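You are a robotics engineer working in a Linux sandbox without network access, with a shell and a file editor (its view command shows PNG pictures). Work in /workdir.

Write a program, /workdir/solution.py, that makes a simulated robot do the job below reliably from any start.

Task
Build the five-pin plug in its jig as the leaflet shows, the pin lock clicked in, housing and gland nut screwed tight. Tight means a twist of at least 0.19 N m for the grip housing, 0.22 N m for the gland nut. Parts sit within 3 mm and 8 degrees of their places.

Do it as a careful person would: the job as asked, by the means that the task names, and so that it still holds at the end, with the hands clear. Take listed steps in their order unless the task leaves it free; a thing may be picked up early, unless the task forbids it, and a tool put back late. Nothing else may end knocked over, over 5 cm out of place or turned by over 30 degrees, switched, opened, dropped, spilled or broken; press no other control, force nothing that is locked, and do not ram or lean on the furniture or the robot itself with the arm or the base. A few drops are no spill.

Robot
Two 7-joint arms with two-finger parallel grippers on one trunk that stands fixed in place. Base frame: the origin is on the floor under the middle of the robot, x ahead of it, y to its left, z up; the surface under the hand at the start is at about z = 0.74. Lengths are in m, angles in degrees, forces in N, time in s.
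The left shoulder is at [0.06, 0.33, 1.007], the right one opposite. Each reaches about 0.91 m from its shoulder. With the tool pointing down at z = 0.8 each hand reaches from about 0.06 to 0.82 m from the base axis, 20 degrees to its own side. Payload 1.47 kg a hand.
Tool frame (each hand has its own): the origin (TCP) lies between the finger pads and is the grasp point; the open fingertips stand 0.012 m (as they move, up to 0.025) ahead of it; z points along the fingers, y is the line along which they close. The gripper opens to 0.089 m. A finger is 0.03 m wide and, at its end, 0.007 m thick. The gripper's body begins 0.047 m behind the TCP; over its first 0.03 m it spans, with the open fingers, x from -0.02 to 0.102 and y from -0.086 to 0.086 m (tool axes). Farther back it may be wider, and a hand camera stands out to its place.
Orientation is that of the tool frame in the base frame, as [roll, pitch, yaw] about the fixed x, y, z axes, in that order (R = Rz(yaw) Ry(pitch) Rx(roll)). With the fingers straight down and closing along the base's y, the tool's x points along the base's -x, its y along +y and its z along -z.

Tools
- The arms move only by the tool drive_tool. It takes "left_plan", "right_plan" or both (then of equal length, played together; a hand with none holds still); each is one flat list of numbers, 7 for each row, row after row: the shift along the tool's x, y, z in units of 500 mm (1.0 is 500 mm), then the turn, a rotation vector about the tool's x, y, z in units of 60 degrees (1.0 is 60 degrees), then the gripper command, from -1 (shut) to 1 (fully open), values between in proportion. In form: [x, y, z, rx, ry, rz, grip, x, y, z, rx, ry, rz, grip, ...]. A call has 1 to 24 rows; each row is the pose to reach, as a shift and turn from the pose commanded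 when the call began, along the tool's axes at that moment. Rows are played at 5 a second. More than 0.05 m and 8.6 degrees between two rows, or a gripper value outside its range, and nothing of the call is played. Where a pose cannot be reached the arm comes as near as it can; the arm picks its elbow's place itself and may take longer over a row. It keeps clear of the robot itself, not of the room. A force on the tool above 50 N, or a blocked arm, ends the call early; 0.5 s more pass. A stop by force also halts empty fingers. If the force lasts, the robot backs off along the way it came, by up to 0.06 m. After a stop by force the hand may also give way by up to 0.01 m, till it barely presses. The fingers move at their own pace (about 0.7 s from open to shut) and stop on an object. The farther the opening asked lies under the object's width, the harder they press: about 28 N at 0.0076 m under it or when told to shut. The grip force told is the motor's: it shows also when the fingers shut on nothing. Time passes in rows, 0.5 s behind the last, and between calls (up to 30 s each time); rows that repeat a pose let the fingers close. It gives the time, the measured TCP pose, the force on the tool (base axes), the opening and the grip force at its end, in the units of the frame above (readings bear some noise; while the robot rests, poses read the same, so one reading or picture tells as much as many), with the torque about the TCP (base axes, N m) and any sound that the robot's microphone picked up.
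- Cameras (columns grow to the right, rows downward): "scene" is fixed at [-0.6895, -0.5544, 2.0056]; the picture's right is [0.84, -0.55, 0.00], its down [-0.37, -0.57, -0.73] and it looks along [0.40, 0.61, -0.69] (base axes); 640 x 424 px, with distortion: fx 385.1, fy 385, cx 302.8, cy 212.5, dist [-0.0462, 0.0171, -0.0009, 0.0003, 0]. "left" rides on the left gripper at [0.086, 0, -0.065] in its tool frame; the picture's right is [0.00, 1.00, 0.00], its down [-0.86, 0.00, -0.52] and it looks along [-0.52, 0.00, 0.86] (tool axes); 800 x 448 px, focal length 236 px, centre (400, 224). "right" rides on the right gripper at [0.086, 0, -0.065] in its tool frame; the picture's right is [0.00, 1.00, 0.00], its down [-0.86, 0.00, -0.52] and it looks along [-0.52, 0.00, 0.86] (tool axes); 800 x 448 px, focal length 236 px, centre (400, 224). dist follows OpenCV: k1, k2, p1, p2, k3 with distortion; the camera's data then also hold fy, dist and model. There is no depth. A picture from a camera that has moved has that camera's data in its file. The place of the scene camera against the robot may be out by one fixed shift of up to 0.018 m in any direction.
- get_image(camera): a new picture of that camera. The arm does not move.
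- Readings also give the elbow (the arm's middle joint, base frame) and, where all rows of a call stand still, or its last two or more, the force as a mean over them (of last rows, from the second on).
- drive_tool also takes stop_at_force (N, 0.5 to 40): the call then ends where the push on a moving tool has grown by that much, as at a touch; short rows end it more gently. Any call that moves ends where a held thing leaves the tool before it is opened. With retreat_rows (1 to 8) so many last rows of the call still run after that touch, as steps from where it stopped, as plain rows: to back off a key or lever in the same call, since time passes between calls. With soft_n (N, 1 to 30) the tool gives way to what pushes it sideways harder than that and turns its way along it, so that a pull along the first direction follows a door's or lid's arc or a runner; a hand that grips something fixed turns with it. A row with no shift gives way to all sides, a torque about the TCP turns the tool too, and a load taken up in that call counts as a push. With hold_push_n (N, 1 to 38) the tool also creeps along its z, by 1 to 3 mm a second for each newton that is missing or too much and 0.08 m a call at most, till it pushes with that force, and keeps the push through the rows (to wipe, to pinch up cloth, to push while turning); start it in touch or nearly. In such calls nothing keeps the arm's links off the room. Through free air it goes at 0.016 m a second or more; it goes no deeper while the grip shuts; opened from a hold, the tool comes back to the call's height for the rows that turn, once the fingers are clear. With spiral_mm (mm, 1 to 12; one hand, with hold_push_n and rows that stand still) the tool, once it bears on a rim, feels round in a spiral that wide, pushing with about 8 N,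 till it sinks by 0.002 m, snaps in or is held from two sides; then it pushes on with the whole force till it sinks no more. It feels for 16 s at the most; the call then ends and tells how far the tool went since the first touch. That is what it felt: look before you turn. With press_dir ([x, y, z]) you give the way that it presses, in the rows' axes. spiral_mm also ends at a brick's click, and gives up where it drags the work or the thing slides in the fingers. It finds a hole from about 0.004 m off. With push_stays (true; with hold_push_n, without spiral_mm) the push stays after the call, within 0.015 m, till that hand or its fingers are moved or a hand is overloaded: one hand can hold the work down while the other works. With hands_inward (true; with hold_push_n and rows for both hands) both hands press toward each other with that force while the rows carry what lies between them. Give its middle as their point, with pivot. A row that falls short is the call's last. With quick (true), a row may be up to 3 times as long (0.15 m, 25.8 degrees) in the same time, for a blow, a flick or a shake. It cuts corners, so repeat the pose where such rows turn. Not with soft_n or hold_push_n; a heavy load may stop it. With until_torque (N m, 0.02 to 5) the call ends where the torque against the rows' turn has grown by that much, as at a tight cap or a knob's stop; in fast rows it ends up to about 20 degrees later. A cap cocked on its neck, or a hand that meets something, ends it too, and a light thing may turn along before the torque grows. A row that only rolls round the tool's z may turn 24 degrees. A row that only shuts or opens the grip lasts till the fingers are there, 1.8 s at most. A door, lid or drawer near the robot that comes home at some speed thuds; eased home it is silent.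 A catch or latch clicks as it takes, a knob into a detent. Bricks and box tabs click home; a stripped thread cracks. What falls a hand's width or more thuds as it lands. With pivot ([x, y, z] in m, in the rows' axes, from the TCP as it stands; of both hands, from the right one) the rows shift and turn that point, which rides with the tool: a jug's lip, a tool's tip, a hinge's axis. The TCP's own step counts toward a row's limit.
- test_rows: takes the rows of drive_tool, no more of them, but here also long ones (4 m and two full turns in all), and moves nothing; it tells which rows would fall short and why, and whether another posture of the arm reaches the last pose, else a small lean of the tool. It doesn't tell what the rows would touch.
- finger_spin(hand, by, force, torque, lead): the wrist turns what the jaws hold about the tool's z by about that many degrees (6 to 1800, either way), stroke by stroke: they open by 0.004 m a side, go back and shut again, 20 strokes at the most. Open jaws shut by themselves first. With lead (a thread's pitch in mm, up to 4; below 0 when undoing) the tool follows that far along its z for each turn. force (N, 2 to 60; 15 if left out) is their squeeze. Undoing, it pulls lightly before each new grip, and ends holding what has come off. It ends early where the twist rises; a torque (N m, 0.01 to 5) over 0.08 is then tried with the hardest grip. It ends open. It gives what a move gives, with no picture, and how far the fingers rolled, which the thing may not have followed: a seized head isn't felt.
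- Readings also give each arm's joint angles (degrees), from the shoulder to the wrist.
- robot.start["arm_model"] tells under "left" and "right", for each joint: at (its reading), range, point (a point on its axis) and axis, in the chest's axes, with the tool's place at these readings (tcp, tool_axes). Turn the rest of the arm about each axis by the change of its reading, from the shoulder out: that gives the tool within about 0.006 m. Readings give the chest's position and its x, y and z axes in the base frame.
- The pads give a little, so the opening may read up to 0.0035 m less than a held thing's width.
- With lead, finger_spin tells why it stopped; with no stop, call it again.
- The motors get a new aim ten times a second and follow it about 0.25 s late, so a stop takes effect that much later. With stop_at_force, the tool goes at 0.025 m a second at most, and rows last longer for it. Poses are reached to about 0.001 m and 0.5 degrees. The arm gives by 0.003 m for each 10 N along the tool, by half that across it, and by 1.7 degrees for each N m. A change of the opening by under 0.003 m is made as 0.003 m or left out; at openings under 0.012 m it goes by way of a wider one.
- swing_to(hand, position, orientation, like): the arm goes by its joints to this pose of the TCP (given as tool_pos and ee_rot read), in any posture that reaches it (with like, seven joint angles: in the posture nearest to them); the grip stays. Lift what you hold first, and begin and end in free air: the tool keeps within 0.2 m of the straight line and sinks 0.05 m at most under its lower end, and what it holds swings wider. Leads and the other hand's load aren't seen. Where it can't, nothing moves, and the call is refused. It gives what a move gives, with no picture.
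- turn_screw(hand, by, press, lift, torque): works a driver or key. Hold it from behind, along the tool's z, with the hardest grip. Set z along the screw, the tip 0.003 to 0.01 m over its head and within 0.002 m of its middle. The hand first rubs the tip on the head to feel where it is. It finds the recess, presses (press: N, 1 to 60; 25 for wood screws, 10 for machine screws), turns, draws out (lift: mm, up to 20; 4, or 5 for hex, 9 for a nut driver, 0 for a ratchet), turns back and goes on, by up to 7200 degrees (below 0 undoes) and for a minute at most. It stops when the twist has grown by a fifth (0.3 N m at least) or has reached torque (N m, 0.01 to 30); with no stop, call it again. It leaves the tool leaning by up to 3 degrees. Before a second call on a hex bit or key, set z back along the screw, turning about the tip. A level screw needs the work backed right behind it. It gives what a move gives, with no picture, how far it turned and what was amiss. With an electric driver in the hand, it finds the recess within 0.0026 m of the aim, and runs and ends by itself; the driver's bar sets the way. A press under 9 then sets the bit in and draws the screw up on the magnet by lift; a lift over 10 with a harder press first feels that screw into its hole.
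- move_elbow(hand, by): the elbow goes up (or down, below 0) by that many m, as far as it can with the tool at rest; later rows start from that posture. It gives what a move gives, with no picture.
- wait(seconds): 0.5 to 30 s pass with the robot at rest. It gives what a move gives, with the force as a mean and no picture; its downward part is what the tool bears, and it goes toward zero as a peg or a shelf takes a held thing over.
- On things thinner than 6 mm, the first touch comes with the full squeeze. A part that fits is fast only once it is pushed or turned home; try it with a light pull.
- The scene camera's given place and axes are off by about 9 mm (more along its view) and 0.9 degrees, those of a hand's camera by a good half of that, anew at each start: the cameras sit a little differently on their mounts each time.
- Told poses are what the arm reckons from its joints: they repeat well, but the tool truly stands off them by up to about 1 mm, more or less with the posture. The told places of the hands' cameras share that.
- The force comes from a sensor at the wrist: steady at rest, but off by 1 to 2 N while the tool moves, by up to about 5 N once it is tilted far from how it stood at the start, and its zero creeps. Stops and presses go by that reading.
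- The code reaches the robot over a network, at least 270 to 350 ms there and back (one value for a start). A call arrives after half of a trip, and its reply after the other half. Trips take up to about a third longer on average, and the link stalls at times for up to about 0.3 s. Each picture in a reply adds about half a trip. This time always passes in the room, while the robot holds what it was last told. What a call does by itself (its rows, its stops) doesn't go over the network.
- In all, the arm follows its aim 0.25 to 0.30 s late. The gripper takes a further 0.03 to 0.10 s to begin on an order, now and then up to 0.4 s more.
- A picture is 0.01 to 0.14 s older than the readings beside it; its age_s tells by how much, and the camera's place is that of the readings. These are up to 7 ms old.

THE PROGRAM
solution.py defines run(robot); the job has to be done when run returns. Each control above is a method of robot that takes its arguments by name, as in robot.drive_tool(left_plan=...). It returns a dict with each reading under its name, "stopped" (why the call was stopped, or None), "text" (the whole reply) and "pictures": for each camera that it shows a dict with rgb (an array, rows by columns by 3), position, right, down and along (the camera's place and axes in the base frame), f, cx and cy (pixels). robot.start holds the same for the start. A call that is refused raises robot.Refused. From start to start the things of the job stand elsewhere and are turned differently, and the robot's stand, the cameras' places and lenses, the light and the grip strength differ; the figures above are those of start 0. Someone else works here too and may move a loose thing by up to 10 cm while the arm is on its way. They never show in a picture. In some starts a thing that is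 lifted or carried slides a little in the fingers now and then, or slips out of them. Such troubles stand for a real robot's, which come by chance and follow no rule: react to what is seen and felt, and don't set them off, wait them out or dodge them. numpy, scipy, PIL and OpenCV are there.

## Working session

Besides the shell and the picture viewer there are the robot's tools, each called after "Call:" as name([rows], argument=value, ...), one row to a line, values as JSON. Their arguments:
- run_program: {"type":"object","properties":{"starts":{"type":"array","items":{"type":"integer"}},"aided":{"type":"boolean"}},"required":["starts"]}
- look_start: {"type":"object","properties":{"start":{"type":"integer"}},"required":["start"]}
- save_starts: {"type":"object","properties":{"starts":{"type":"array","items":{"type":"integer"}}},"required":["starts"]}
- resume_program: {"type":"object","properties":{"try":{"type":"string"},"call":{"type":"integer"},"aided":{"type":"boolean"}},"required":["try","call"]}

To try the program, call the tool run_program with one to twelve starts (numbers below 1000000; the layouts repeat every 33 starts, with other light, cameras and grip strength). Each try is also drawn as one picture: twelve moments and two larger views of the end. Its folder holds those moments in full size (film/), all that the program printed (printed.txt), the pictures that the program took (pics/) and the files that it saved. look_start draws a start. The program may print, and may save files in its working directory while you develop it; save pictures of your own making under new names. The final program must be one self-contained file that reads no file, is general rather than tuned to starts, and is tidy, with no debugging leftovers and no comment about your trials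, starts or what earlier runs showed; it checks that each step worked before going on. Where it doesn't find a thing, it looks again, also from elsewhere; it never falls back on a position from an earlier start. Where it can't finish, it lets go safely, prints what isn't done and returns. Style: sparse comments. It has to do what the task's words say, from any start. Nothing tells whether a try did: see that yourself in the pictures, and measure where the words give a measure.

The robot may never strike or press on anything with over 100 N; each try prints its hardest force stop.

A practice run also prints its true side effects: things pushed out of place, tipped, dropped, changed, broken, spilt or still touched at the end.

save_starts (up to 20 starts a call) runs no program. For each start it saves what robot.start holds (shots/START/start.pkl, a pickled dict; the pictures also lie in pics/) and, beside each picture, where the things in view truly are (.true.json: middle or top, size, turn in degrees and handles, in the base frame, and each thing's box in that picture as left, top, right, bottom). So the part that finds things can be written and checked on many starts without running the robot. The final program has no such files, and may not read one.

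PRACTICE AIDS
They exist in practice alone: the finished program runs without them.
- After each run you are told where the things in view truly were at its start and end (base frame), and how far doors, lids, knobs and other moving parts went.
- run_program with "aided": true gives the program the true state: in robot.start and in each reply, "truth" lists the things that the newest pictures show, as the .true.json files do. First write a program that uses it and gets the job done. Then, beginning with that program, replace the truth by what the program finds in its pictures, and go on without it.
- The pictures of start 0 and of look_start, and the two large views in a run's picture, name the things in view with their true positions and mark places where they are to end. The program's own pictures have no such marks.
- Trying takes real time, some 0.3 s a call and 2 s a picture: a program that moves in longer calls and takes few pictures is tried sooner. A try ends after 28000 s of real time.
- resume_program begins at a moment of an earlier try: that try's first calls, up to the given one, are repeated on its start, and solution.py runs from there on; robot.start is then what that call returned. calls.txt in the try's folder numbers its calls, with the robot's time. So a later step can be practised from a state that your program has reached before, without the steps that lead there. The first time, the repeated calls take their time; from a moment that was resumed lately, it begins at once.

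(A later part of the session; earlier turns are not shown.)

```bash
cd /workdir && cat src/c_vision.py
```

```text
# ---------------------------------------------------------------- seeing

class View:
    """A hand camera's picture, with its colours scaled to the teal of the bench."""

    def __init__(self, arm, picture, tool, opening):
        self.arm, self.tool, self.opening = arm, tool, opening
        self.focal, self.centre = picture['f'], np.array([picture['cx'], picture['cy']]) - 0.5
        image = cv2.GaussianBlur(np.asarray(picture['rgb'], np.float32), (0, 0), 0.6) + 1
        r, g, b = image.transpose(2, 0, 1)
        teal = (g > 1.4 * r) & (b > 1.25 * r) & (b > 0.75 * g) & (b < 1.35 * g) & (g > 50)
        if teal.sum() > 5000:
            arm.gain = np.float32([60, 135, 130]) / np.median(image[teal], axis=0)
        self.image = image * arm.gain
        r, g, b = self.image.transpose(2, 0, 1)
        self.teal = (r < 0.6 * g) & (b > 0.78 * g)
        self.green = np.clip(1.2 - (np.maximum(r, 1.3 * b) + 5) / g, 0, 0.3) / 0.3
        red = (r > 1.3 * g) & (b > 0.62 * g)
        brass = (b < 0.72 * g) & ~red
        plain = ~(self.teal | red | brass)
        black = ((g < 42) & ~red) | (self.green > 0.9)
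        self.masks = {'red': [red], 'brass': [brass], 'white': [plain & (g > 100), plain & (g > 145)],
                      'dark': [black | (plain & (g < 95) & (r < 1.1 * g)), black | (plain & (g < 68) & (r < 1.1 * g))]}
        self.renew()

    def renew(self):
        self.camera, self.solids = self.tool @ self.arm.mount, {}
        hand = np.zeros(self.teal.shape, np.uint8)
        for low, high in finger_boxes(self.opening) + HAND_BOXES[:1]:
            corners = self.project(apply(self.tool, box_points(np.add(low, -1), np.add(high, 1), 500)))
            cv2.fillConvexPoly(hand, cv2.convexHull(corners.astype(np.int32)), 1)
        self.free = hand == 0

    def project(self, points):
        q = unapply(self.camera, points)
        return q[..., :2] / np.maximum(q[..., 2:], 5) * self.focal + self.centre

    def on_level(self, pixel, z):
        ray = self.camera[:3, :3] @ np.r_[(pixel - self.centre) / self.focal, 1]
        return self.camera[:3, 3] + ray * (z - self.camera[2, 3]) / min(ray[2], -0.05)

    def sample(self, mask, points):
        """What a mask says where these points appear; nothing outside the picture."""
        u, v = np.moveaxis(np.round(self.project(points)).astype(int), -1, 0)
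        inside = (u >= 3) & (u < mask.shape[1] - 3) & (v >= 3) & (v < mask.shape[0] - 3)
        return mask[v * inside, u * inside] * inside

    def patches(self, colour):
        """The masks of a colour, tidied and with their holes filled, each with its outlines."""
        if colour not in self.solids:
            self.solids[colour] = []
            for mask in self.masks[colour]:
                mask = (mask & self.free).astype(np.uint8)
                if colour != 'brass':
                    mask = cv2.morphologyEx(mask, cv2.MORPH_OPEN, np.ones((3, 3)))
                mask = cv2.morphologyEx(mask, cv2.MORPH_CLOSE, np.ones((3, 3)))
                outlines = cv2.findContours(mask, cv2.RETR_EXTERNAL, cv2.CHAIN_APPROX_NONE)[0]
                cv2.drawContours(mask, outlines, -1, 1, -1)
                self.solids[colour].append((mask > 0, outlines))
        return self.solids[colour]

    def silhouette(self, shape, pose):
        rings = self.project(apply(pose, shape.rings))
        low, high = rings.min((0, 1)), rings.max((0, 1))
        if max(high - low) > 400 or min(high) < 0 or (low > self.free.shape[::-1]).any():
            return None, None
        corner = low.astype(int) - 20
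        patch = np.zeros((high.astype(int) + 20 - corner)[::-1], np.uint8)
        rings = np.round((rings - corner) * 8).astype(np.int32)
        for i in range(len(rings) - 1):
            cv2.fillConvexPoly(patch, cv2.convexHull(rings[i:i + 2].reshape(-1, 2)), 1, shift=3)
        return patch, corner

    def hide(self, shape, pose):
        patch, corner = self.silhouette(shape, pose)
        if patch is not None:
            self.free &= ~window(cv2.dilate(patch, np.ones((7, 7))) > 0, -corner, self.free.shape)

    def overlap(self, shape, pose):
        """How well the outline meets a patch of the part's colour (0 to 1), or None if it is out of sight."""
        patch, corner = self.silhouette(shape, pose)
        if patch is None:
            return None
        body = (patch > 0) & window(self.free, corner, patch.shape)
        if body.sum() < 0.75 * patch.sum():
            return None
        near = cv2.distanceTransform(1 - patch, cv2.DIST_L2, 3) < 2 + 0.2 * np.sqrt(patch.sum())
        masks = [window(mask, corner, patch.shape) for mask, _ in self.patches(shape.colour)]
        return max((body & mask).sum() / (body | (mask & near)).sum() for mask in masks)

    def guesses(self, shape, near=None):
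        """A resting pose for every patch that could be this part."""
        found = []
        for outline in itertools.chain(*(outlines for _, outlines in self.patches(shape.colour))):
            moments = cv2.moments(outline)
            area = moments['m00']
            for tilt in shape.rests if area > 25 else ():
                level = apply(shape.resting([0, 0], tilt), shape.middle)[2]
                spot = self.on_level(np.array([moments['m10'], moments['m01']]) / area, level)
                if not on_bench(spot) or (near is not None and np.hypot(*(spot - near)[:2]) > 130):
                    continue
                patch, _ = self.silhouette(shape, shape.resting(spot, tilt))
                if patch is None or not 0.35 < area / patch.sum() < 2.2:
                    continue

                def match(toward):
                    pose = shape.resting(spot, tilt, toward)
                    patch, corner = self.silhouette(shape, pose)
                    if patch is not None:
                        pose[:3, 3] += spot - self.on_level(np.argwhere(patch).mean(0)[::-1] + corner, level)
                    return self.overlap(shape, pose) or 0, toward, pose

                best = max(map(match, range(0, 360, 20) if tilt % 180 else [0]), key=first)
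                if tilt % 180 and best[0] > 0.3:
                    best = max(map(match, best[1] + np.arange(-12, 13, 4)), key=first)
                if best[0] > 0.45:
                    found.append(best[2])
        return found

    def measure(self, shape, pose, reach, floor):
        """Points of the part, each with the nearest strong edge in the picture: its pixel, normal and strength."""
        points, along = shape.edges(unapply(pose, self.camera[:3, 3]), keyed=tilt_of(pose) < 45)
        keep = self.sample(self.free, apply(pose, points)) & (apply(pose, points)[:, 2] > floor)
        points, along = points[keep], along[keep]
        if len(points) == 0:
            return points, points[:, :2], points[:, :2], points[:, 0]
        pixels = self.project(apply(pose, points))
        tangent = unit(self.project(apply(pose, points + 0.1 * along)) - pixels)
        normal = tangent[:, ::-1] * [-1, 1]
        steps = np.arange(-reach - 1, reach + 1.01, 0.5)
        lines = pixels[:, None] + steps[:, None] * normal[:, None]
        profile = sum(cv2.remap(self.image, (lines + k * tangent[:, None]).astype(np.float32), None, cv2.INTER_CUBIC)
                      for k in (-1, 0, 1)) / 3
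        slope = np.linalg.norm(profile[:, 2:] - profile[:, :-2], axis=2)
        before, here, after, steps = slope[:, :-2], slope[:, 1:-1], slope[:, 2:], steps[2:-2]
        score = here * ((here >= after) & (here > before)) * np.exp(-0.5 * (steps / reach) ** 2)
        best = np.arange(len(points)), score.argmax(1)
        offset = steps[best[1]] + 0.25 * (before - after)[best] / np.minimum((before - 2 * here + after)[best], -1e-3)
        strength = here[best] * (score[best] > 0)
        return points, pixels + np.clip(offset, -reach, reach)[:, None] * normal, normal, strength


def first(row):
    return row[0]


def window(mask, corner, size):
    out = np.zeros(size, bool)
    (u, v), (u0, v0) = corner, np.maximum(corner, 0)
    part = mask[v0:max(v + size[0], 0), u0:max(u + size[1], 0)]
    out[v0 - v:v0 - v + part.shape[0], u0 - u:u0 - u + part.shape[1]] = part
    return out


def on_bench(point):
    return 220 < point[0] < 1000 and abs(point[1]) < 750


def locate(views, shape, near=None):
    """Resting poses of a part with their scores over all views, the best first."""
    ranked = []
    for pose in itertools.chain(*(view.guesses(shape, near) for view in views)):
        scores = sorted((s for s in (view.overlap(shape, pose) for view in views) if s is not None), reverse=True)
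        ranked.append((0.5 * np.mean(scores) + 0.5 * np.mean(scores[:3]) - 0.1 / len(scores), pose))
    return sorted(ranked, key=first, reverse=True)


ON_TABLE = (10, 10, 0.7, 0.5, 0.5, 10)
MOUNT_SPREAD = (5, 5, 8, 1, 1, 1)


def fit(views, shape, pose, spread=ON_TABLE, reaches=(4, 3, 2, 1.5), axes=np.eye(3), floor=0, seeds=None, pivot=None):
    """Moves a pose till its edges meet those in the pictures; gives it with the share of edges met.

    spread is how far it may be off along and about the axes. With seeds (a pose for each view)
    the camera's mount is solved for as well.
    """
    arm, pivot = views[0].arm, apply(pose, shape.middle) if pivot is None else pivot
    start, mount = pose, arm.mount
    prior = np.diag(1 / np.array(spread + (MOUNT_SPREAD if seeds else ()), float) ** 2)
    change = np.zeros(len(prior))
    for stage, reach in enumerate(reaches):
        edges = [view.measure(shape, seeds[i] if seeds and stage == 0 else pose, reach, floor) for i, view in enumerate(views)]
        for step in range(4):
            matrix, pull, met = prior.copy(), prior @ change, []
            for view, (points, pixels, normal, strength) in zip(views, edges):
                world = apply(pose, points)
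                q = unapply(view.camera, world)
                error = ((view.project(world) - pixels) * normal).sum(1)
                slope = np.c_[normal, -(normal * q[:, :2]).sum(1) / q[:, 2]] * view.focal / q[:, 2:]
                lever = slope @ view.camera[:3, :3].T
                rows = [lever @ axes, np.radians(np.cross(world - pivot, lever)) @ axes]
                rows = np.hstack(rows + ([-slope, -np.radians(np.cross(q, slope))] if seeds else []))
                scale = 20 if seeds and stage + step == 0 else max(0.35, reach / (3 + step))
                weight = np.clip(strength / 8 - 0.4, 0, 1) / (1 + (error / scale) ** 2) * 300 / max(len(points), 60)
                matrix += rows.T @ (rows * weight[:, None])
                pull += rows.T @ (error * weight)
                met.append((strength > 4) & (abs(error) < 0.8))
            change -= np.linalg.solve(matrix, pull)
            spin = turn(*axes @ change[3:6])
            pose = frame(spin, pivot - spin @ pivot + axes @ change[:3]) @ start
            if seeds:
                arm.mount = mount @ frame(turn(*change[9:]), change[6:9])
                for view in views:
                    view.camera = view.tool @ arm.mount
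    met = np.concatenate(met)
    return pose, met.mean() if len(met) > 15 else 0.0


def key_turned(views, pose, height):
    """The pose turned about its axis so that x points at the green ring, and how green that is."""
    angles = np.arange(0, 360, 2.0)
    rings = apply(pose, 15 * heading(angles)[:, None] + circle(7.2, height, 20))
    share = sum(view.sample(view.green, rings).mean(1) for view in views) / len(views)
    return pose @ frame(turn(z=bearing((share ** 4) @ heading(angles)))), share.max()


class BenchMap:
    """Where the bare teal top shows, seen from above."""
    CELL = 4.0

    def __init__(self, views):
        x, y = np.meshgrid(np.arange(220, 1060, self.CELL), np.arange(-760, 760, self.CELL), indexing='ij')
        self.grid = np.stack([x, y, np.full_like(x, TABLE)], -1)
        seen = sum(view.sample(view.free, self.grid).astype(float) for view in views)
        bare = sum(view.sample(view.free & view.teal, self.grid).astype(float) for view in views)
        self.bare = np.minimum(2 * bare / np.maximum(seen, 1), 1).astype(np.float32)
        self.seen = seen > 0

    def footprint(self, depth, width, open_back=False):
        """The pose of the best covered rectangle with bare top around it, and how well it stands out."""
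        half = int(max(depth, width) / 2 / self.CELL) + 10
        offsets = np.stack(np.mgrid[-half:half + 1, -half:half + 1], -1) * self.CELL
        found = []
        for angle in np.arange(-30, 31, 1.5):
            x, y = np.moveaxis(offsets @ turn(z=angle)[:2, :2], -1, 0)
            out = np.maximum(abs(x) - depth / 2, abs(y) - width / 2)
            inside, rim = (out <= 0) & (out > -24), (out > 0) & (out < 14)
            if open_back:
                rim &= x < depth / 2
            score = cv2.filter2D(self.bare, -1, (rim / rim.sum() - inside / inside.sum()).astype(np.float32))
            best = np.unravel_index(score.argmax(), score.shape)
            found.append((score[best], frame(turn(z=angle), self.grid[best])))
        return max(found, key=first)[::-1]
```

```bash
cd /workdir && cat src/d_arm.py src/e_plan.py
```

```text
# ---------------------------------------------------------------- moving

class Link:
    """The robot and its latest readings."""

    def __init__(self, robot):
        self.robot, self.state = robot, robot.start

    def call(self, control, **arguments):
        try:
            reply = getattr(self.robot, control)(**arguments)
        except self.robot.Refused as refusal:
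            raise Trouble(f'{control} was refused: {refusal}')
        if 'left_tool_pos' in reply:
            self.state = reply
        return reply


class Arm:
    STRETCH = 644.0

    def __init__(self, link, side):
        self.link, self.side, self.sign = link, side, 1 if side == 'left' else -1
        start = link.robot.start
        self.shoulder = 1000 * (np.array(start['chest position']) + start['arm_model'][side]['point'][0])
        self.told_mount = frame(turn(y=-31.15) @ turn(z=90), (86, 0, -64.1))
        self.mount, self.offsets, self.gain = self.told_mount, [], np.ones(3, np.float32)
        self.asked, self.load, self.parked = 88.7, None, False
        self.aim = self.pose

    def read(self, name):
        return np.array(self.link.state[f'{self.side}_{name}'], float)

    @property
    def opening(self):
        return 1000 * float(self.read('width'))

    @property
    def pose(self):
        return frame(Rotation.from_euler('xyz', self.read('ee_rot'), degrees=True).as_matrix(), 1000 * self.read('tool_pos'))

    @property
    def way(self):
        pose = self.pose
        yaw = bearing(pose[:3, 1]) - 90
        way = np.r_[pose[:3, 3], yaw, np.degrees(np.arctan2(pose[:3, 2] @ heading(yaw), -pose[2, 2]))]
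        way[3] += 360 * np.round((self.sign * self.read('joint angles')[6] - self.posture(way)[3]) / 360)
        return way

    def posture(self, ways):
        """With the elbow up: the shoulder-to-wrist distance and the angles of the three wrist joints."""
        axes = tool_axes(ways[..., 3], ways[..., 4])
        x, z = axes[..., 0], axes[..., 2]
        flange = ways[..., :3] - 247 * z - self.shoulder
        forearm = unit(flange)
        for _ in range(5):
            out = unit(forearm - (forearm * z).sum(-1, keepdims=True) * z)
            wrist = flange - 76 * out
            stretch = np.linalg.norm(wrist, axis=-1)
            inner = np.arccos(np.clip((stretch ** 2 + 351.2 ** 2 - 297.7 ** 2) / (702.4 * stretch), -1, 1))
            rise = (np.arcsin(wrist[..., 2] / stretch) - inner - np.radians(12.75))[..., None]
            forearm = np.cos(rise) * heading(bearing(wrist)) + np.sin(rise) * UP
        twist = np.degrees(np.arccos(np.clip((unit(np.cross(forearm, z)) * heading(bearing(wrist) + 90)).sum(-1), -1, 1)))
        bend = np.degrees(np.arccos(np.clip((forearm * z).sum(-1), -1, 1)))
        roll = np.degrees(np.arctan2((np.cross(x, out) * z).sum(-1), (x * out).sum(-1)))
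        plain = ways[..., 3] - bearing(wrist) + 180
        return stretch, twist, bend, plain + wrap(roll - plain)

    def unwound(self, ways):
        """The same poses, with the yaw at which the last joint is within half a turn."""
        return ways - np.multiply.outer(np.round(self.posture(ways)[3] / 360), [0, 0, 0, 360, 0])

    def strain(self, ways):
        """Grows toward 1 as the arm nears one of its limits."""
        stretch, twist, bend, roll = self.posture(ways)
        return np.max([1 + (stretch - self.STRETCH) / 25, 1 + (twist - 115) / 40, 1 + (20 - bend) / 15, 1 + (bend - 140) / 30,
                       1 + (abs(roll) - 167) / 20, 1 + (260 - stretch) / 50, 0 * roll], axis=0)

    def body(self):
        points = hand_points(self.opening)
        return points if self.load is None else np.vstack([points, apply(self.load[1], self.load[0].skin)])

    def reckon(self, slack):
        """Keeps the pose from which rows count (the last one asked for) in line with the readings."""
        pose = self.pose
        swing, shift = rotation_of(self.aim[:3, :3] @ pose[:3, :3].T), self.aim[:3, 3] - pose[:3, 3]
        if abs(shift).max() > 4 or abs(swing).max() > 2:
            slack = 0
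        self.aim = frame(turn(*np.clip(swing, -slack / 2, slack / 2)) @ pose[:3, :3], pose[:3, 3] + np.clip(shift, -slack, slack))

    def drive(self, poses, **options):
        """Plays rows; true if a touch or a twist ended them as asked."""
        rows = []
        for step in np.linalg.inv(self.aim) @ poses:
            rows += [*step[:3, 3] / 500, *rotation_of(step[:3, :3]) / 60, self.asked / 44.35 - 1]
        reason = self.link.call('drive_tool', **{self.side + '_plan': list(map(float, rows))}, **options)['stopped'] or ''
        line, self.aim = unit(poses[-1][:3, 3] - self.aim[:3, 3]), poses[-1].copy()
        if reason:
            self.aim[:3, 3] += line * (line @ (self.pose[:3, 3] - self.aim[:3, 3]))
        self.reckon(4)
        if self.load is not None and ('left the tool' in reason or not self.holds()):
            raise Trouble(f'the {self.load[0].name} slipped out of the fingers')
        if reason and not (options and 'asked' in reason):
            raise Trouble(f'the {self.side} hand was stopped: {reason}')
        return bool(reason)

    def stay(self, count, **options):
        return self.drive([self.aim] * count, **options)

    def holds(self):
        return self.opening > 5 and self.read('grip_force') > 1.5

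    def grip(self, opening):
        self.asked = float(np.clip(opening, 0, 88.7))
        self.stay(2)

    def release(self, opening):
        self.load = None
        self.grip(opening)

    def line(self, goal, step=35):
        ways = between(self.way, goal, step, 7.5)
        for part in np.array_split(ways, (len(ways) - 1) // 20 + 1):
            self.drive([tool_frame(way) for way in part])
            self.reckon(0.7)
            if self.miss(part[-1]) > 30:
                raise Trouble(f'the {self.side} arm does not reach its goal')

    def miss(self, goal):
        error = self.way - goal
        return max(abs(error[:3]).max(), 1.5 * abs(wrap(error[3:])).max())

    def go(self, goal, within=2.0, step=35):
        """A straight move, corrected till the tool is there."""
        for attempt in range(4):
            if self.miss(goal) < within and (attempt or within > 1):
                return
            self.line(goal, step)
        if self.miss(goal) > within + 1.5:
            raise Trouble(f'the {self.side} arm does not reach its goal')

    def rise(self, height):
        self.go(raised(self.way, height), step=15)

    def feel(self, goal, force, step=3.0):
        """A slow straight move that ends at a touch; true if there was one."""
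        start = self.way
        ways = between(np.where(abs(goal - start) < 1, goal, start), goal, step, 3)
        return any(self.drive([tool_frame(way) for way in part], stop_at_force=force)
                   for part in np.array_split(ways, (len(ways) - 1) // 22 + 1))

    def route(self, goal, bench):
        """The shortest clear path to the goal by way of a few points above and behind its ends."""
        start, body = self.way, self.body()
        nodes = [start, goal]
        for end, back, lift in itertools.product((start, goal), (0, 70, 170), (-40, 0, 30, 65, 110, 170)):
            inward = heading(bearing(self.shoulder - end[:3]))
            node = np.r_[end[:2] + back * inward[:2], max(start[2], goal[2]) + lift, end[3:]]
            nodes += [node] + ([node * [1, 1, 1, 1, 0]] if abs(end[4]) > 12 else [])
        nodes = np.array(nodes)
        gaps, heights = bench.clearance(nodes, body)
        margin, headroom = min(12, gaps[:2].min() - 1), min(20, heights[:2].min() - 1)
        strains = self.strain(nodes)
        usable = np.flatnonzero((gaps > margin) & (heights > headroom) & (strains <= 1))
        lengths = np.linalg.norm((nodes[:, None] - nodes) * [1, 1, 1, 0.6, 0.6], axis=-1)

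        def clear(a, b):
            ways = between(nodes[a], nodes[b], 10, 5)
            if self.strain(ways).max() > max(1.1, strains[a] + 0.05):
                return False
            gap, height = bench.clearance(ways, body)
            away = np.minimum(*(np.hypot(*(ways - end)[:, :2].T) for end in (start, goal)))
            wanted = np.minimum(margin + away / 3, 12), np.minimum(headroom + away, 20 if self.load else 80)
            return (gap > wanted[0]).all() and (height > wanted[1]).all()

        queue, done = [(0.0, 0.0, [0])], set()
        while queue:
            _, cost, path = heapq.heappop(queue)
            here = path[-1]
            if here in done or (len(path) > 1 and not clear(*path[-2:])):
                continue
            if here == 1:
                return nodes[path[1:]]
            done.add(here)
            for other in set(usable) - done:
                total = cost + lengths[here, other] + 25
                heapq.heappush(queue, (total + lengths[other, 1], total, path + [other]))
        raise Trouble(f'no clear path for the {self.side} hand')

    def travel(self, goal, bench, within=2.0):
        self.parked = False
        for way in self.route(goal, bench):
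            self.go(way, 5.0)
        self.go(goal, within)

    def park(self, bench=None):
        """Out to the side, with the elbow up and the wrist unwound."""
        if self.parked:
            return
        way = self.unwound(np.array([360, 580.0 * self.sign, 1050, 180 + 40 * self.sign, 0]))
        if bench is not None:
            self.travel(way, bench, 5.0)
        if bench is None or abs(self.read('joint angles')[[2, 4]]).max() > 25:
            self.link.call('swing_to', hand=self.side, position=list(way[:3] / 1000), orientation=[180, 0, 40 * self.sign],
                           like=[-40, 0, 0, 110, 0, 70, 0])
            self.reckon(0)
        self.parked = True

    def look(self):
        """A picture; the camera's told place gives the tool's pose more finely than the readings do."""
        picture = self.link.call('get_image', camera=self.side)['pictures'][self.side]
        axes = Rotation.from_matrix(np.array([picture['right'], picture['down'], picture['along']]).T).as_matrix()
        tool = frame(axes, 1000 * np.array(picture['position'])) @ np.linalg.inv(self.told_mount)
        self.offsets.append(self.pose[:3, 3] - tool[:3, 3])
        tool[:3, 3] += np.median(self.offsets[:12], axis=0)
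        return View(self, picture, tool, self.opening)


# ---------------------------------------------------------------- choosing poses

YAWS = np.arange(0, 360, 10.0)
HOVER = 45.0


class Grasp:
    def __init__(self, arm, way, width, cost=0.0):
        self.arm, self.way, self.width, self.cost = arm, way, width, cost
        self.opening = min(width + (10 if width < 20 else 14), 88.7)


class Goal:
    """Where a part's foot is to go. With a key its x has to point that way; lift is the room needed above."""

    def __init__(self, foot, key=None, tilt=0.0, lift=25.0, pitch_limit=72.0):
        self.foot, self.key, self.tilt, self.lift, self.pitch_limit = foot, key, tilt, lift, pitch_limit

    def ways(self, held, yaws=YAWS):
        """The ways that bring a part, held like this, to the goal."""
        upright = np.degrees(np.arctan2(-held[0, 2], -held[2, 2]))
        pitch = min(wrap(upright - self.tilt), wrap(upright + self.tilt), key=abs)
        if self.key is not None:
            yaws = [self.key - bearing(tool_axes(0, pitch) @ held[:3, 0])]
        pitches = np.full(len(yaws), pitch)
        return np.c_[self.foot - tool_axes(yaws, pitches) @ held[:3, 3], yaws, pitches]


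def rate(arm, ways, body, bench, lifts, skip=None, least=2.5):
    """A cost for coming down to each way from above; infinite where reach or room is wanting."""
    strain = np.max([arm.strain(raised(ways, lift)) for lift in lifts], axis=0)
    cost = np.where(strain <= 1, 8 * strain ** 2 + 0.01 * abs(arm.posture(ways)[3]), np.inf)
    gap = np.full(len(ways), 20.0)
    for lift in lifts:
        alive = np.flatnonzero(np.isfinite(cost) & (gap > least))
        gap[alive] = np.minimum(gap[alive], bench.clearance(raised(ways[alive], lift), body, skip)[0])
    lowest = (tool_axes(ways[:, 3], ways[:, 4])[:, 2] @ BODY_POINTS.T).min(1) + ways[:, 2] - TABLE
    return np.where((gap > least) & (lowest > 10), cost + 0.08 * (20 - gap) ** 2, np.inf)


def grasp_ways(shape, pose, low):
    """All ways at which the pads take enough of the part, with a cost for each, and the width taken."""
    axis, tilt = pose[:3, 2], tilt_of(pose)
    z0, z1 = (max(shape.zone[0], low + 1), shape.zone[1]) if tilt < 150 else (0, min(20, shape.height - 4))
    width = 2 * shape.radius_at(np.linspace(z0, z1, 9)).max()
    choices = (YAWS, np.arange(-30, 31, 5.0)) if not 30 < tilt < 150 else \
        (bearing(axis) + np.array([0, 180]), np.arange(-70, 71, 5.0))
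    yaws, pitches = np.array(list(itertools.product(*choices))).T
    axes, tip = tool_axes(yaws, pitches), fingertip(width)
    places = apply(pose, UP * (z0 + z1) / 2) - axes[..., 2] * (tip - min((z1 - z0) / 2, 13))
    corners = axes @ np.array([[15, 0, tip], [-15, 0, tip]]).T
    if tilt < 150:
        reached = (places - pose[:3, 3]) @ axis + (axis @ corners).min(1)
        places += np.maximum(low - reached, 0)[:, None] * axis
    places[:, 2] += np.maximum(TABLE + 2 - places[:, 2] - corners[:, 2].min(1), 0)
    zone = (apply(pose, np.outer(np.linspace(z0, z1, 30), UP)) - places[:, None]) @ axes
    taken = ((abs(zone[..., 0]) < 15) & (zone[..., 2] < tip)).mean(1) * (z1 - z0)
    palm = ((apply(pose, shape.skin) - places[:, None]) @ axes)[..., 2].min(1)
    cost = np.where((taken > 4) & (palm > -38), np.maximum(10 - taken, 0) + 0.1 * abs(pitches), np.inf)
    if shape is SHELL and not 30 < tilt < 150:
        cost[abs(axes[..., 1] @ pose[:3, 0]) > 0.75] = np.inf
    return np.c_[places, yaws, pitches], cost, width


def choose_grasp(arms, bench, key, goals, low=2.0, pitch_cost=0.1):
    """The best grasp with which some hand can take a part and bring it to one of the goals."""
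    shape, pose = bench.things[key]
    ways, fitness, width = grasp_ways(shape, pose, low)
    best, best_goal = Grasp(None, None, width, np.inf), None
    for arm in arms:
        ways = arm.unwound(ways)
        costs = fitness + rate(arm, ways, hand_points(best.opening), bench, (0, 20, HOVER), key)
        for goal in goals:
            known = {}
            for i in np.argsort(costs):
                if costs[i] >= best.cost:
                    break
                held = np.linalg.inv(tool_frame(ways[i])) @ pose
                kind = i if goal.key is not None else tuple(np.round(held[[0, 2], 2], 1)) + (ways[i, 4],)
                if kind not in known:
                    way, cost = choose_place(arm, bench, key, held, width, goal)
                    known[kind] = cost + pitch_cost * abs(way[4])
                if costs[i] + known[kind] < best.cost:
                    best, best_goal = Grasp(arm, ways[i], width, costs[i] + known[kind]), goal
    return (best, best_goal) if best_goal else (None, None)


def choose_place(arm, bench, key, held, width, goal):
    ways = arm.unwound(goal.ways(held))
    if abs(ways[0, 4]) > goal.pitch_limit:
        return ways[0], np.inf
    costs = rate(arm, ways, hand_points(width + 12), bench, (0, goal.lift), key, least=0.5)
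    costs += 0.01 * abs(ways[:, 3] - arm.way[3]) if arm.load else 0
    return ways[costs.argmin()], costs.min()


def viewpoint(arm, bench, point, yaws, skip=None, pitch=0.0, distance=90.0):
    """A way from which the camera has a clear, close view of a point, as near as can be to one of the yaws."""
    all_yaws, pitches = np.array(list(itertools.product(YAWS, (-20, -10, 0, 10, 20, 30)))).T
    aim = np.array([8, 0, distance])
    ways = arm.unwound(np.c_[point - tool_axes(all_yaws, pitches) @ aim, all_yaws, pitches])
    sight = np.linspace(arm.mount[:3, 3], aim, 12)[:-2]
    costs = rate(arm, ways, np.vstack([hand_points(arm.opening), sight]), bench, (0,), skip, least=8)
    costs += 0.3 * abs(wrap(all_yaws[:, None] - yaws)).min(1) + 0.3 * abs(pitches - pitch)
    costs += 0.02 * abs(ways[:, 3] - arm.way[3]) + 0.02 * abs(ways[:, 3] - np.mean(yaws))
    if not np.isfinite(costs.min()):
        raise Trouble(f'the {arm.side} hand has no place to look from')
    return ways[costs.argmin()]


def search_pattern(step):
    """Rounds of offsets along the tool's level x and y and about z, the likeliest first."""
    near = [(0, 0, 0), (1, 0, 0), (-1, 0, 0), (0, 1, 0), (0, -1, 0)]
    far = [(0, 0, 0)] + [(*(0.6 + 0.45 * i ** 0.5) * heading(137.5 * i)[:2], (2, -2, 0)[i % 3]) for i in range(14)]
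    return [np.array(offsets) * [step, step, 1] for offsets in (near, far[:8], far[:1] + far[8:])]
```

```bash
cd /workdir && cat src/f_job.py
```

```text
# ---------------------------------------------------------------- the job

SEAT = TABLE + 12
JIG_TOP = TABLE + 34
PIN_TOPS = SEAT + 82
NECK = SEAT + 155
TWIST = 0.35
RACK = Shape('rack', 'white', [(0.1, 0), (0.1, 36)], lines=rectangle(14, 78, 36))
SURVEY = ((440, 360), (620, 360), (620, 100), (440, 100))
WIDER_SURVEY = ((340, 200), (500, 560), (690, 480), (700, 230), (520, -40))


class Seat:
    """Where a part goes: a spot on a base, and the heights of its foot when above all, on the rim and home.

    step: the spacing of tries; key: its turn against the base, if that matters; hidden: the height up to which it is covered.
    """

    def __init__(self, shape, base, spot, clear, entry, home, step, key=None, hidden=0):
        self.shape, self.base, self.spot, self.step, self.key, self.hidden = shape, base, spot, step, key, hidden
        self.clear, self.entry, self.home = clear, entry, home
        self.lowest = max(home, PIN_TOPS + 3 - shape.low) if shape in (PIN, EARTH) else home

    def pose(self, base):
        return frame(turn(z=bearing(base[:3, 0]) + (self.key or 0)), np.r_[apply(base, self.spot)[:2], self.home])

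    def goal(self, base, z):
        pose = self.pose(base)
        return Goal(np.r_[pose[:2, 3], z], None if self.key is None else bearing(pose[:3, 0]), lift=self.clear + 8 - z, pitch_limit=62)


SHELL_SEAT = Seat(SHELL, JIG, 12 * UP, JIG_TOP, JIG_TOP, SEAT, 1.4, key=180, hidden=JIG_TOP + 2)
PIN_SEATS = [Seat(shape, SHELL, hole + 58 * UP, PIN_TOPS, SEAT + 58, PIN_TOPS - shape.height, 1.8, hidden=SEAT + 66)
             for shape, hole in zip((EARTH, PIN, PIN, PIN, PIN), PIN_CIRCLE)]
LOCK_SEAT = Seat(LOCK, SHELL, 60 * UP, PIN_TOPS, PIN_TOPS, SEAT + 62, 0.9, key=0, hidden=SEAT + 66)
HOUSING_SEAT = Seat(HOUSING, SHELL, 60 * UP, SEAT + 101, SEAT + 68, SEAT + 58, 1.4)
SEAL_SEAT = Seat(SEAL, HOUSING, 105 * UP, NECK, NECK, NECK - 10, 1.1, hidden=NECK + 1)
RING_SEAT = Seat(RING, HOUSING, 105 * UP, NECK + 11, NECK + 11, NECK, 0.9)
NUT_SEAT = Seat(NUT, HOUSING, 105 * UP, NECK + 14, NECK + 14, NECK - 4, 1.2)


class Job:
    def __init__(self, robot):
        self.link = Link(robot)
        self.arms = [Arm(self.link, side) for side in ('left', 'right')]
        self.bench = self.map = None
        self.placed = {}

    def use(self, arm):
        for other in self.arms:
            if other is not arm:
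                other.park(self.bench)
        return arm

    def nearest(self, point):
        return sorted(self.arms, key=lambda arm: np.hypot(*(point - arm.shoulder)[:2]) + arm.sign)

    # ---- finding things

    def survey(self, stops=SURVEY):
        views = []
        for arm in sorted(self.arms, key=lambda arm: arm.parked):
            self.use(arm).parked = False
            arm.grip(88.7)
            for x, y in stops:
                way = arm.unwound(np.array([x, y * arm.sign, 1030, 180, -25.0]))
                arm.go(way, 5.0) if self.bench is None else arm.travel(way, self.bench, 5.0)
                views.append(arm.look())
            if self.bench is None:
                arm.go(arm.unwound(np.array([440, 400 * arm.sign, 1050, 180, 0.0])), 5.0)
        return views

    def chart(self, views):
        self.map = BenchMap(views)
        (jig, a), (rack, b), (leaflet, c) = (self.map.footprint(110, 130), self.map.footprint(38, 196),
                                             self.map.footprint(50, 420, open_back=True))
        if min(a, b, c) < 0.5:
            raise Trouble('the jig, the pin rack or the leaflet was not found')
        self.bench = Bench(jig, rack, leaflet @ frame(origin=(-27, 0, 0)))
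        for slot in range(5):
            self.bench.things[slot] = EARTH, self.in_slot(slot)

    def in_slot(self, slot):
        return self.bench.rack @ frame(origin=(0, 30 * (slot - 2), 6))

    def calibrate(self, arm):
        """Solves for the camera's true mount and the jig's place, as this arm reckons it."""
        self.use(arm)
        jig, views, seeds = self.bench.jig, [], []
        azimuth = bearing(jig[:3, 3] - arm.shoulder)
        for roll, pitch, distance in ((-30, 20, 110), (-105, 0, 90), (-180, -20, 110), (-180, 0, 150), (-255, 0, 90), (-330, 0, 100)):
            arm.travel(viewpoint(arm, self.bench, jig[:3, 3] + 34 * UP, [azimuth + roll], pitch=pitch, distance=distance),
                       self.bench, 5.0)
            view = arm.look()
            starts = [jig] + [frame(jig[:3, :3], pose[:3, 3]) for _, pose in locate([view], JIG, jig[:3, 3])[:2]]
            seed, share = max((fit([view], JIG, start, (10, 10, 10, 1, 1, 10), (8, 6, 4, 3, 2)) for start in starts),
                              key=lambda result: result[1])
            if share > 0.45:
                views.append(view)
                seeds.append(seed)
        arm.jig, share = fit(views, JIG, jig, (10, 10, 0.7, 0.1, 0.1, 10), (2, 2, 1.5, 1.5), seeds=seeds) if len(views) > 3 else (jig, 0)
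        if share < 0.5:
            raise Trouble(f'the {arm.side} camera could not be calibrated on the jig')

    def get_ready(self):
        self.bench = None
        for arm in sorted(self.arms, key=lambda arm: -arm.sign * arm.pose[1, 3]):
            arm.park()
        views = self.survey()
        self.chart(views)
        for arm in self.arms[::-1]:
            self.calibrate(arm)
        for view in views:
            view.renew()
        self.chart(views)
        self.bench.jig = frame(self.arms[0].jig[:3, :3], np.mean([arm.jig[:3, 3] for arm in self.arms], axis=0))
        for shape in LOOSE:
            self.note(views, shape.name, shape)

    def candidates(self, views, key, shape, near=None):
        """Likely poses of a part, leaving out the places of other things."""
        found = []
        for score, pose in locate(views, shape, near):
            middle = apply(pose, shape.middle)
            gap = self.bench.clearance(np.r_[middle, 0, 0][None], np.zeros((1, 3)), key)[0][0]
            if score > 0.5 and gap > 0:
                found.append((score, pose))
        return found

    def note(self, views, key, shape):
        found = self.candidates(views, key, shape)
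        if found:
            score, pose = max(found, key=lambda row: row[0] + 0.06 * (abs(tilt_of(row[1]) - shape.rests[0]) < 1))
            self.bench.things[key] = shape, pose
        return bool(found)

    def search(self, key, shape):
        self.bench.things.pop(key, None)
        views = []
        for stops in (SURVEY, WIDER_SURVEY):
            views += self.survey(stops)
            self.map = BenchMap(views)
            for other in LOOSE:
                if other.name != key and other.name not in self.placed:
                    self.note(views, other.name, other)
            if self.note(views, key, shape):
                return
        raise Trouble(f'the {shape.name} was not found')

    def inspect(self, view, key):
        """Finds a loose part in a close view; true if it is there."""
        shape, believed = self.bench.things[key]
        if self.racked(key):
            pose, share = fit([view], shape, believed, (2, 2, 0.7, 0.7, 0.7, 0.1), (3, 2, 1.5), floor=TABLE + 40)
            found = view.sample(view.masks['brass'][0], apply(pose, np.outer(np.linspace(*shape.zone, 9), UP))).mean() > 0.5
        else:
            results = [(0.0, believed)]
            starts = [believed] + [pose for _, pose in self.candidates([view], key, shape, believed[:3, 3])[:5]]
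            for start in starts:
                pose, share = self.refine([view], shape, start)
                results.append((share + (view.overlap(shape, pose) or 0) + 0.05 * (abs(tilt_of(pose) - tilt_of(believed)) < 10), pose))
            score, pose = max(results, key=first)
            found = score > 1.05
        if found:
            self.bench.things[key] = shape, pose
        return found

    def racked(self, key):
        shape, pose = self.bench.things[key]
        return shape in (PIN, EARTH) and tilt_of(pose) < 20

    def refine(self, views, shape, pose):
        pose, share = fit(views, shape, pose)
        if shape.holes and tilt_of(pose) < 20:
            pose, green = key_turned(views, pose, shape.holes[0][1])
            pose, share = fit(views, shape, pose)
            share *= min(1, green / 0.15)
        return pose, share

    # ---- taking and putting down

    def pick(self, key, plan):
        """Takes a part with the grasp that plan chooses; gives the arm and the goal, or None if it has to be found anew."""
        shape, pose = self.bench.things[key]
        grasp, goal = plan(self.arms)
        arm = self.use(grasp.arm)
        arm.grip(max(grasp.opening, 60))
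        top = apply(pose, UP * np.mean(shape.zone))
        arm.travel(viewpoint(arm, self.bench, top, grasp.way[3] + np.array([-70, 70]), key, distance=100), self.bench, 5.0)
        views = [arm.look()]
        if not self.inspect(views[0], key):
            self.search(key, shape)
            return None
        moved = self.bench.things[key][1]
        if np.linalg.norm(moved[:3, 3] - pose[:3, 3]) > 15 or abs(tilt_of(moved) - tilt_of(pose)) > 20:
            return None
        grasp, goal = plan([arm])
        pose = moved
        arm.grip(grasp.opening)
        arm.travel(raised(grasp.way, HOVER), self.bench)
        views.append(arm.look())
        floor = TABLE + 40 * self.racked(key)
        pose, share = fit(views, shape, pose, (3, 3, 1, 0.7, 0.7, 3), (3, 2, 1.5), floor=floor)
        if fit(views[1:], shape, pose, (0.01,) * 6, (1.5,), floor=floor)[1] < 0.25:
            return None
        self.bench.things[key] = shape, pose
        way = grasp.way.copy()
        way[3] += wrap(bearing(pose[:3, 2]) - bearing(moved[:3, 2])) if 30 < tilt_of(pose) < 150 else 0
        way[:3] += apply(pose, UP * np.mean(shape.zone)) - apply(moved, UP * np.mean(shape.zone))
        arm.go(raised(way, HOVER), 0.8)
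        if arm.feel(way, 6, 5) and arm.way[2] > way[2] + 3:
            raise Trouble(f'the fingers met something above the {shape.name}')
        arm.grip(grasp.width - 10)
        if not arm.holds() or not -5.5 < arm.opening - grasp.width < 3:
            raise Trouble(f'the {shape.name} was not gripped')
        held = np.linalg.inv(arm.pose) @ pose
        held[1, 3] -= apply(held, UP * np.mean(shape.zone))[1]
        racked = self.racked(key)
        del self.bench.things[key]
        arm.load = shape, held
        arm.go(raised(way, HOVER if racked else 30), step=10)
        return arm, goal

    def in_hand(self, arm, view):
        """Follows the held part as it slides down or swivels between the pads."""
        shape, held = arm.load
        pose, axes = view.tool @ held, tool_axes(arm.way[3], 0)
        pads = apply(view.tool, UP * (fingertip(arm.opening) - 7))
        kept, share = fit([view], shape, pose, (0.3, 0.4, 0.5, 0.3, 0.4, 0.3), (1.5, 1.5), axes, pivot=pads)
        best = share + 0.12, kept
        for drop, swivel in ((0, 0), (-4, 0), (4, 0), (9, 0), (0, 8), (0, -8)):
            spin = turn(*axes[:, 1] * swivel)
            start = frame(spin, pads - spin @ pads - drop * UP) @ pose
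            slid, met = fit([view], shape, start, (0.3, 0.4, 4, 0.3, 4, 0.3), (5, 3, 2, 1.5), axes, pivot=pads)
            best = max(best, (met, slid), key=first)
        arm.load = shape, np.linalg.inv(view.tool) @ best[1]
        return best[1] is not kept

    def free_spots(self, near):
        """Bare places on the bench that the arms reach with ease, the handiest first."""
        spots = self.map.grid[::5, ::5].reshape(-1, 3)
        room = cv2.distanceTransform((self.map.bare > 0.9).astype(np.uint8), cv2.DIST_L2, 5)[::5, ::5].ravel() * self.map.CELL
        for shape, pose in self.bench.things.values():
            room = np.minimum(room, shape.distance(unapply(pose, spots)))
        ways = np.c_[spots + 50 * UP, np.full(len(spots), -180.0), np.zeros(len(spots))]
        main = self.nearest(self.bench.jig[:3, 3])[0]
        cost = np.hypot(*(spots - near)[:, :2].T) + 8 * np.maximum(95 - room, 0) + 3 * np.maximum(430 - spots[:, 0], 0)
        cost += 3 * np.maximum(main.posture(ways)[0] - 540, 0) + 3 * np.maximum(self.nearest(near)[0].posture(ways)[0] - 540, 0)
        chosen = []
        for spot in spots[np.argsort(cost + 1e4 * (room < 50))[:300]]:
            if all(np.linalg.norm(spot - other) > 70 for other in chosen):
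                chosen.append(spot)
        return chosen[:3]

    def put_down(self, arm, key, goal):
        shape = arm.load[0]
        way, cost = choose_place(arm, self.bench, key, arm.load[1], arm.opening, goal)
        if not np.isfinite(cost):
            raise Trouble(f'no room to put the {shape.name} down')
        arm.travel(raised(way, 25), self.bench)
        self.in_hand(arm, arm.look())
        way = goal.ways(arm.load[1], [way[3]])[0]
        arm.go(raised(way, 15))
        arm.feel(raised(way, -8), 3)
        pose = arm.pose @ arm.load[1]
        arm.release(arm.opening + 12)
        axis = pose[:3, 2] if goal.tilt else pose[:3, 0]
        self.bench.things[key] = shape, shape.resting(apply(pose, shape.middle), goal.tilt, bearing(axis))
        self.withdraw(arm)

    def withdraw(self, arm, distance=45.0):
        way = arm.way
        arm.go(way - distance * np.r_[tool_axes(*way[3:])[:, 2], 0, 0], 3.0, 15)

    def fetch(self, key, shape, goal):
        """Gets a part into a hand that can put it into the plug, putting it down in between if need be."""
        def plan(arms):
            pose = self.bench.things[key][1]
            direct = None, None
            if tilt_of(pose) < 20 or shape in (PIN, EARTH):
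                direct = choose_grasp(arms, self.bench, key, [goal], shape.low, 1.0)
            if direct[0] and (direct[0].cost < 45 or key in moved or shape in (PIN, EARTH)):
                return direct
            lying = [tilt for tilt in shape.rests if tilt % 180][0]
            for tilt in (lying,) if shape in (PIN, EARTH) else (0, lying)[:1 + (tilt_of(pose) > 20)]:
                goals = [Goal(spot + UP * (shape.resting(spot, tilt)[2, 3] - TABLE), tilt=tilt) for spot in self.free_spots(pose[:3, 3])]
                for spot in goals:
                    choice = choose_grasp(arms, self.bench, key, [spot])
                    if choice[0]:
                        return choice
            if direct[0]:
                return direct
            raise Trouble(f'the {shape.name} cannot be reached')

        moved = set()
        for arm in self.arms:
            if arm.load:
                return arm
        for _ in range(8):
            if key not in self.bench.things:
                self.search(key, shape)
            taken = self.pick(key, plan)
            if taken and taken[1] is goal:
                return taken[0]
            if taken:
                self.put_down(taken[0], key, taken[1])
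                moved.add(key)
        raise Trouble(f'the {shape.name} could not be taken')

    # ---- putting in

    def seen_by(self, arm, name):
        return arm.jig @ self.placed[name]

    def examine(self, arm, shape, pose, height, spread, yaws=(-70, 70), floor=0):
        """Looks at a part of the plug from two sides."""
        self.use(arm).grip(70)
        views = []
        for yaw in yaws:
            point = np.r_[pose[:2, 3], height]
            arm.travel(viewpoint(arm, self.bench, point, [bearing(point - arm.shoulder) + 180 + yaw], distance=75), self.bench, 5.0)
            views.append(arm.look())
        return fit(views, shape, pose, spread, floor=floor) + (views,)

    def settle(self, key, shape, pose, arm):
        self.placed[key] = np.linalg.inv(arm.jig) @ pose
        self.bench.things[key] = shape, self.bench.jig @ self.placed[key]

    def base_of(self, arm, seat):
        return arm.jig if seat.base is JIG else self.seen_by(arm, seat.base.name)

    def line_up(self, arm, seat, way):
        """Looks at the held part and its seat together; gives the part's pose at home and the way that brings it there."""
        view = arm.look()
        self.in_hand(arm, view)
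        view.hide(arm.load[0], view.tool @ arm.load[1])
        base = self.base_of(arm, seat)
        seen, share = fit([view], seat.base, base, (0.7, 0.7, 0.3, 0.1, 0.1, 0.1), (2, 1.5), floor=0 if seat.base is JIG else JIG_TOP + 2)
        base = seen if share > 0.35 else base
        aim = seat.goal(base, seat.home).ways(arm.load[1], [way[3]])[0]
        aim[3] = way[3] + wrap(aim[3] - way[3])
        return seat.pose(base), aim

    def insert(self, key, seat):
        """Lowers a part into its seat, trying around it while it stands on the rim."""
        shape = seat.shape
        arm = self.fetch(key, shape, seat.goal(self.base_of(self.arms[0], seat), seat.lowest))
        way, cost = choose_place(arm, self.bench, key, arm.load[1], arm.opening, seat.goal(self.base_of(arm, seat), seat.lowest))
        if not np.isfinite(cost):
            raise Trouble(f'the {shape.name} cannot be put in with this grasp')
        arm.travel(raised(way, seat.clear + 12 - seat.lowest), self.bench)
        for offsets in search_pattern(seat.step):
            pose, aim = self.line_up(arm, seat, way)
            depth = -3
            if shape in (PIN, EARTH):
                depth = max(0, PIN_TOPS + 2.5 - apply(tool_frame(aim), hand_points(arm.opening))[:, 2].min())
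            over, done = seat.entry + 3 - seat.home, max(depth, 0) + 4
            arm.go(raised(aim, seat.clear + 5 - seat.home), 1.0)
            if seat.clear > seat.entry and arm.feel(raised(aim, over + 1), 4, 5):
                arm.go(raised(aim, seat.clear + 12 - seat.home), step=10)
                continue
            for x, y, twist in offsets:
                way = aim + np.r_[turn(z=aim[3]) @ [x, y, 0], 0 if seat.key is None else twist, 0]
                arm.go(raised(way, over), 0.8)
                arm.feel(raised(way, depth), 4, 2.5)
                if done < arm.way[2] - aim[2] < over - 6:
                    arm.feel(raised(way, depth), 7, 2.5)
                if arm.way[2] - aim[2] < done:
                    return arm, pose
                arm.go(raised(way, over), step=10)
            arm.go(raised(aim, seat.clear + 12 - seat.home), step=10)
        raise Trouble(f'the {shape.name} does not go in')

    def put_in(self, key, seat):
        arm, pose = self.insert(key, seat)
        arm.release(arm.opening + 10)
        self.settle(key, seat.shape, pose, arm)
        self.withdraw(arm, 25)
        seen, share = fit([arm.look()], seat.shape, pose, (0.7, 0.7, 0.7, 0.7, 0.7, 2), (3, 2, 1.5), floor=seat.hidden)

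    def over_plug(self, z, opening, lift):
        """Brings the nearer hand over the plug's axis, as upright as its reach allows, ready to come down to z."""
        arm = self.use(self.nearest(self.bench.jig[:3, 3])[0])
        arm.grip(opening)
        axis = self.seen_by(arm, HOUSING.name if HOUSING.name in self.placed else SHELL.name)[:2, 3]
        yaw = bearing(np.r_[axis, 0] - arm.shoulder) + 180

        def upright(height):
            ways = arm.unwound(np.array([[*axis, height, yaw, -lean] for lean in np.arange(0, 15, 0.5)]))
            return ways[np.argmax(arm.strain(ways) <= 1)]

        arm.travel(upright(z + lift), self.bench, 0.8)
        return arm, upright(z)

    def press(self, top, forces):
        """Presses on the top of the plug with shut fingers; gives the height that it has then and what was heard."""
        arm, way = self.over_plug(top + fingertip(0) - 8, 0, 28)
        if not arm.feel(way, 3):
            raise Trouble('nothing stands where the fingers were to press')
        heard = ''
        for force in forces:
            arm.stay(6, hold_push_n=force)
            heard += self.link.state.get('heard', '')
            if 'snap' in heard or 'click' in heard:
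                break
        arm.go(raised(way, 24), 1.0, 15)
        arm.feel(way, 3, 2)
        height = arm.way[2] - fingertip(0)
        arm.go(raised(way, 28), 2.0, 15)
        return height, heard

    def screw(self, shape, tips, lead, lift):
        """Turns a part down its thread till it holds the twist; tips is the height at which the fingertips take it."""
        width = 2 * shape.radius_at(np.mean(shape.zone))
        arm, way = self.over_plug(tips + fingertip(width), width + 18, lift)
        if arm.feel(way, 6, 5):
            raise Trouble(f'the fingers met something beside the {shape.name}')
        for _ in range(3):
            reply = self.link.call('finger_spin', hand=arm.side, by=720, lead=lead, torque=TWIST)
            arm.asked = arm.opening
            arm.reckon(0)
            if 'twist' in (reply['stopped'] or ''):
                self.withdraw(arm, 10)
                return arm
        raise Trouble(f'the {shape.name} does not get tight')

    # ---- the leaflet's steps

    def check_shell(self):
        arm = self.nearest(self.bench.rack[:3, 3])[0]
        expected = self.seen_by(arm, SHELL.name)
        pose, share, views = self.examine(arm, SHELL, expected, SEAT + 60, (2, 2, 1, 0.3, 0.3, 4), floor=TABLE + 36)
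        turned, green = key_turned(views, pose, 58)
        if share < 0.4 or abs(pose[2, 3] - SEAT) > 2.5 or abs(wrap(bearing(turned[:3, 0]) - bearing(expected[:3, 0]))) > 12:
            raise Trouble('the front shell does not sit right in the jig')
        self.settle(SHELL.name, SHELL, pose, arm)

    def sort_pins(self):
        """Finds the rack exactly and tells which slot holds the earth pin."""
        arm = self.nearest(self.bench.rack[:3, 3])[0]
        rack = self.bench.rack
        _, _, views = self.examine(arm, RACK, rack, TABLE + 75, ON_TABLE, (-150, -60))
        starts = [rack @ frame(origin=(x, y, 0)) for x in (0, -5, 5) for y in (0, -6, 6)]
        self.bench.rack, share = max((fit(views, RACK, start, reaches=(5, 3, 2, 1.5)) for start in starts), key=lambda row: row[1])
        if share < 0.4:
            raise Trouble('the pin rack was not made out')
        greens = []
        for slot in range(5):
            band = apply(self.in_slot(slot), np.outer(np.linspace(63, 74, 8), UP))
            greens.append(sum(view.sample(view.image[..., 1] > 2 * view.image[..., 0], band).mean() for view in views))
        self.earth = int(np.argmax(greens))
        for slot in range(5):
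            self.bench.things[slot] = EARTH if slot == self.earth else PIN, self.in_slot(slot)

    def set_pin(self, hole):
        slot = ([self.earth] + [slot for slot in range(5) if slot != self.earth])[hole]
        self.put_in(slot, PIN_SEATS[hole])

    def click_lock(self):
        height, heard = self.press(SEAT + 101, (14, 20, 25, 30))
        if not heard:
            raise Trouble('the pin lock did not click')

    def tighten_housing(self):
        arm = self.screw(HOUSING, HOUSING_SEAT.home + 52, 4, 60)
        pose = self.seen_by(arm, HOUSING.name)
        pose[2, 3] = NECK - HOUSING.height
        self.settle(HOUSING.name, HOUSING, pose, arm)
        pose, share, _ = self.examine(arm, HOUSING, pose, NECK - 10, (2, 2, 3, 0.3, 0.3, 0.1))
        if share < 0.3 or abs(pose[2, 3] + HOUSING.height - NECK) > 2.5:
            raise Trouble('the grip housing is not down on the shell')
        self.settle(HOUSING.name, HOUSING, pose, arm)

    def tighten_nut(self):
        arm = self.screw(NUT, NUT_SEAT.home + 6, 3, 45)
        pose = self.seen_by(arm, NUT.name)
        pose[2, 3] = NECK - 14
        self.settle(NUT.name, NUT, pose, arm)
        pose, share, _ = self.examine(arm, NUT, pose, NECK + 5, (2, 2, 3, 0.3, 0.3, 0.1))
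        if share < 0.3 or abs(pose[2, 3] - NECK + 14) > 2.5:
            raise Trouble('the gland nut is not down on the housing')

    def steps(self):
        def step(seat):
            return seat.shape.name, partial(self.put_in, seat.shape.name, seat)

        pins = [(f'pin {hole + 1} of 5', partial(self.set_pin, hole)) for hole in range(5)]
        return [('finding the things', self.get_ready), step(SHELL_SEAT), ('check of the shell', self.check_shell),
                ('finding the pins', self.sort_pins), *pins, step(LOCK_SEAT), ('click of the lock', self.click_lock),
                step(HOUSING_SEAT), ('tightening the housing', self.tighten_housing), step(SEAL_SEAT), step(RING_SEAT),
                step(NUT_SEAT), ('tightening the nut', self.tighten_nut)]

    def recover(self):
        """Frees the hands after a mishap."""
        for arm in self.arms:
            if arm.parked:
                continue
            if not arm.holds():
                arm.load = None
            arm.rise(30)
            if not arm.load:
                arm.grip(60)

    def run(self):
        steps = self.steps()
        for name, step in steps:
            for attempt in range(3):
                try:
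                    step()
                    break
                except Trouble as trouble:
                    print(f'{name}: {trouble}')
                    self.recover()
            else:
                print(f'Not done: {name} and what follows it')
                break
        for arm in self.arms:
            arm.park(self.bench)


def run(robot):
    Job(robot).run()
```

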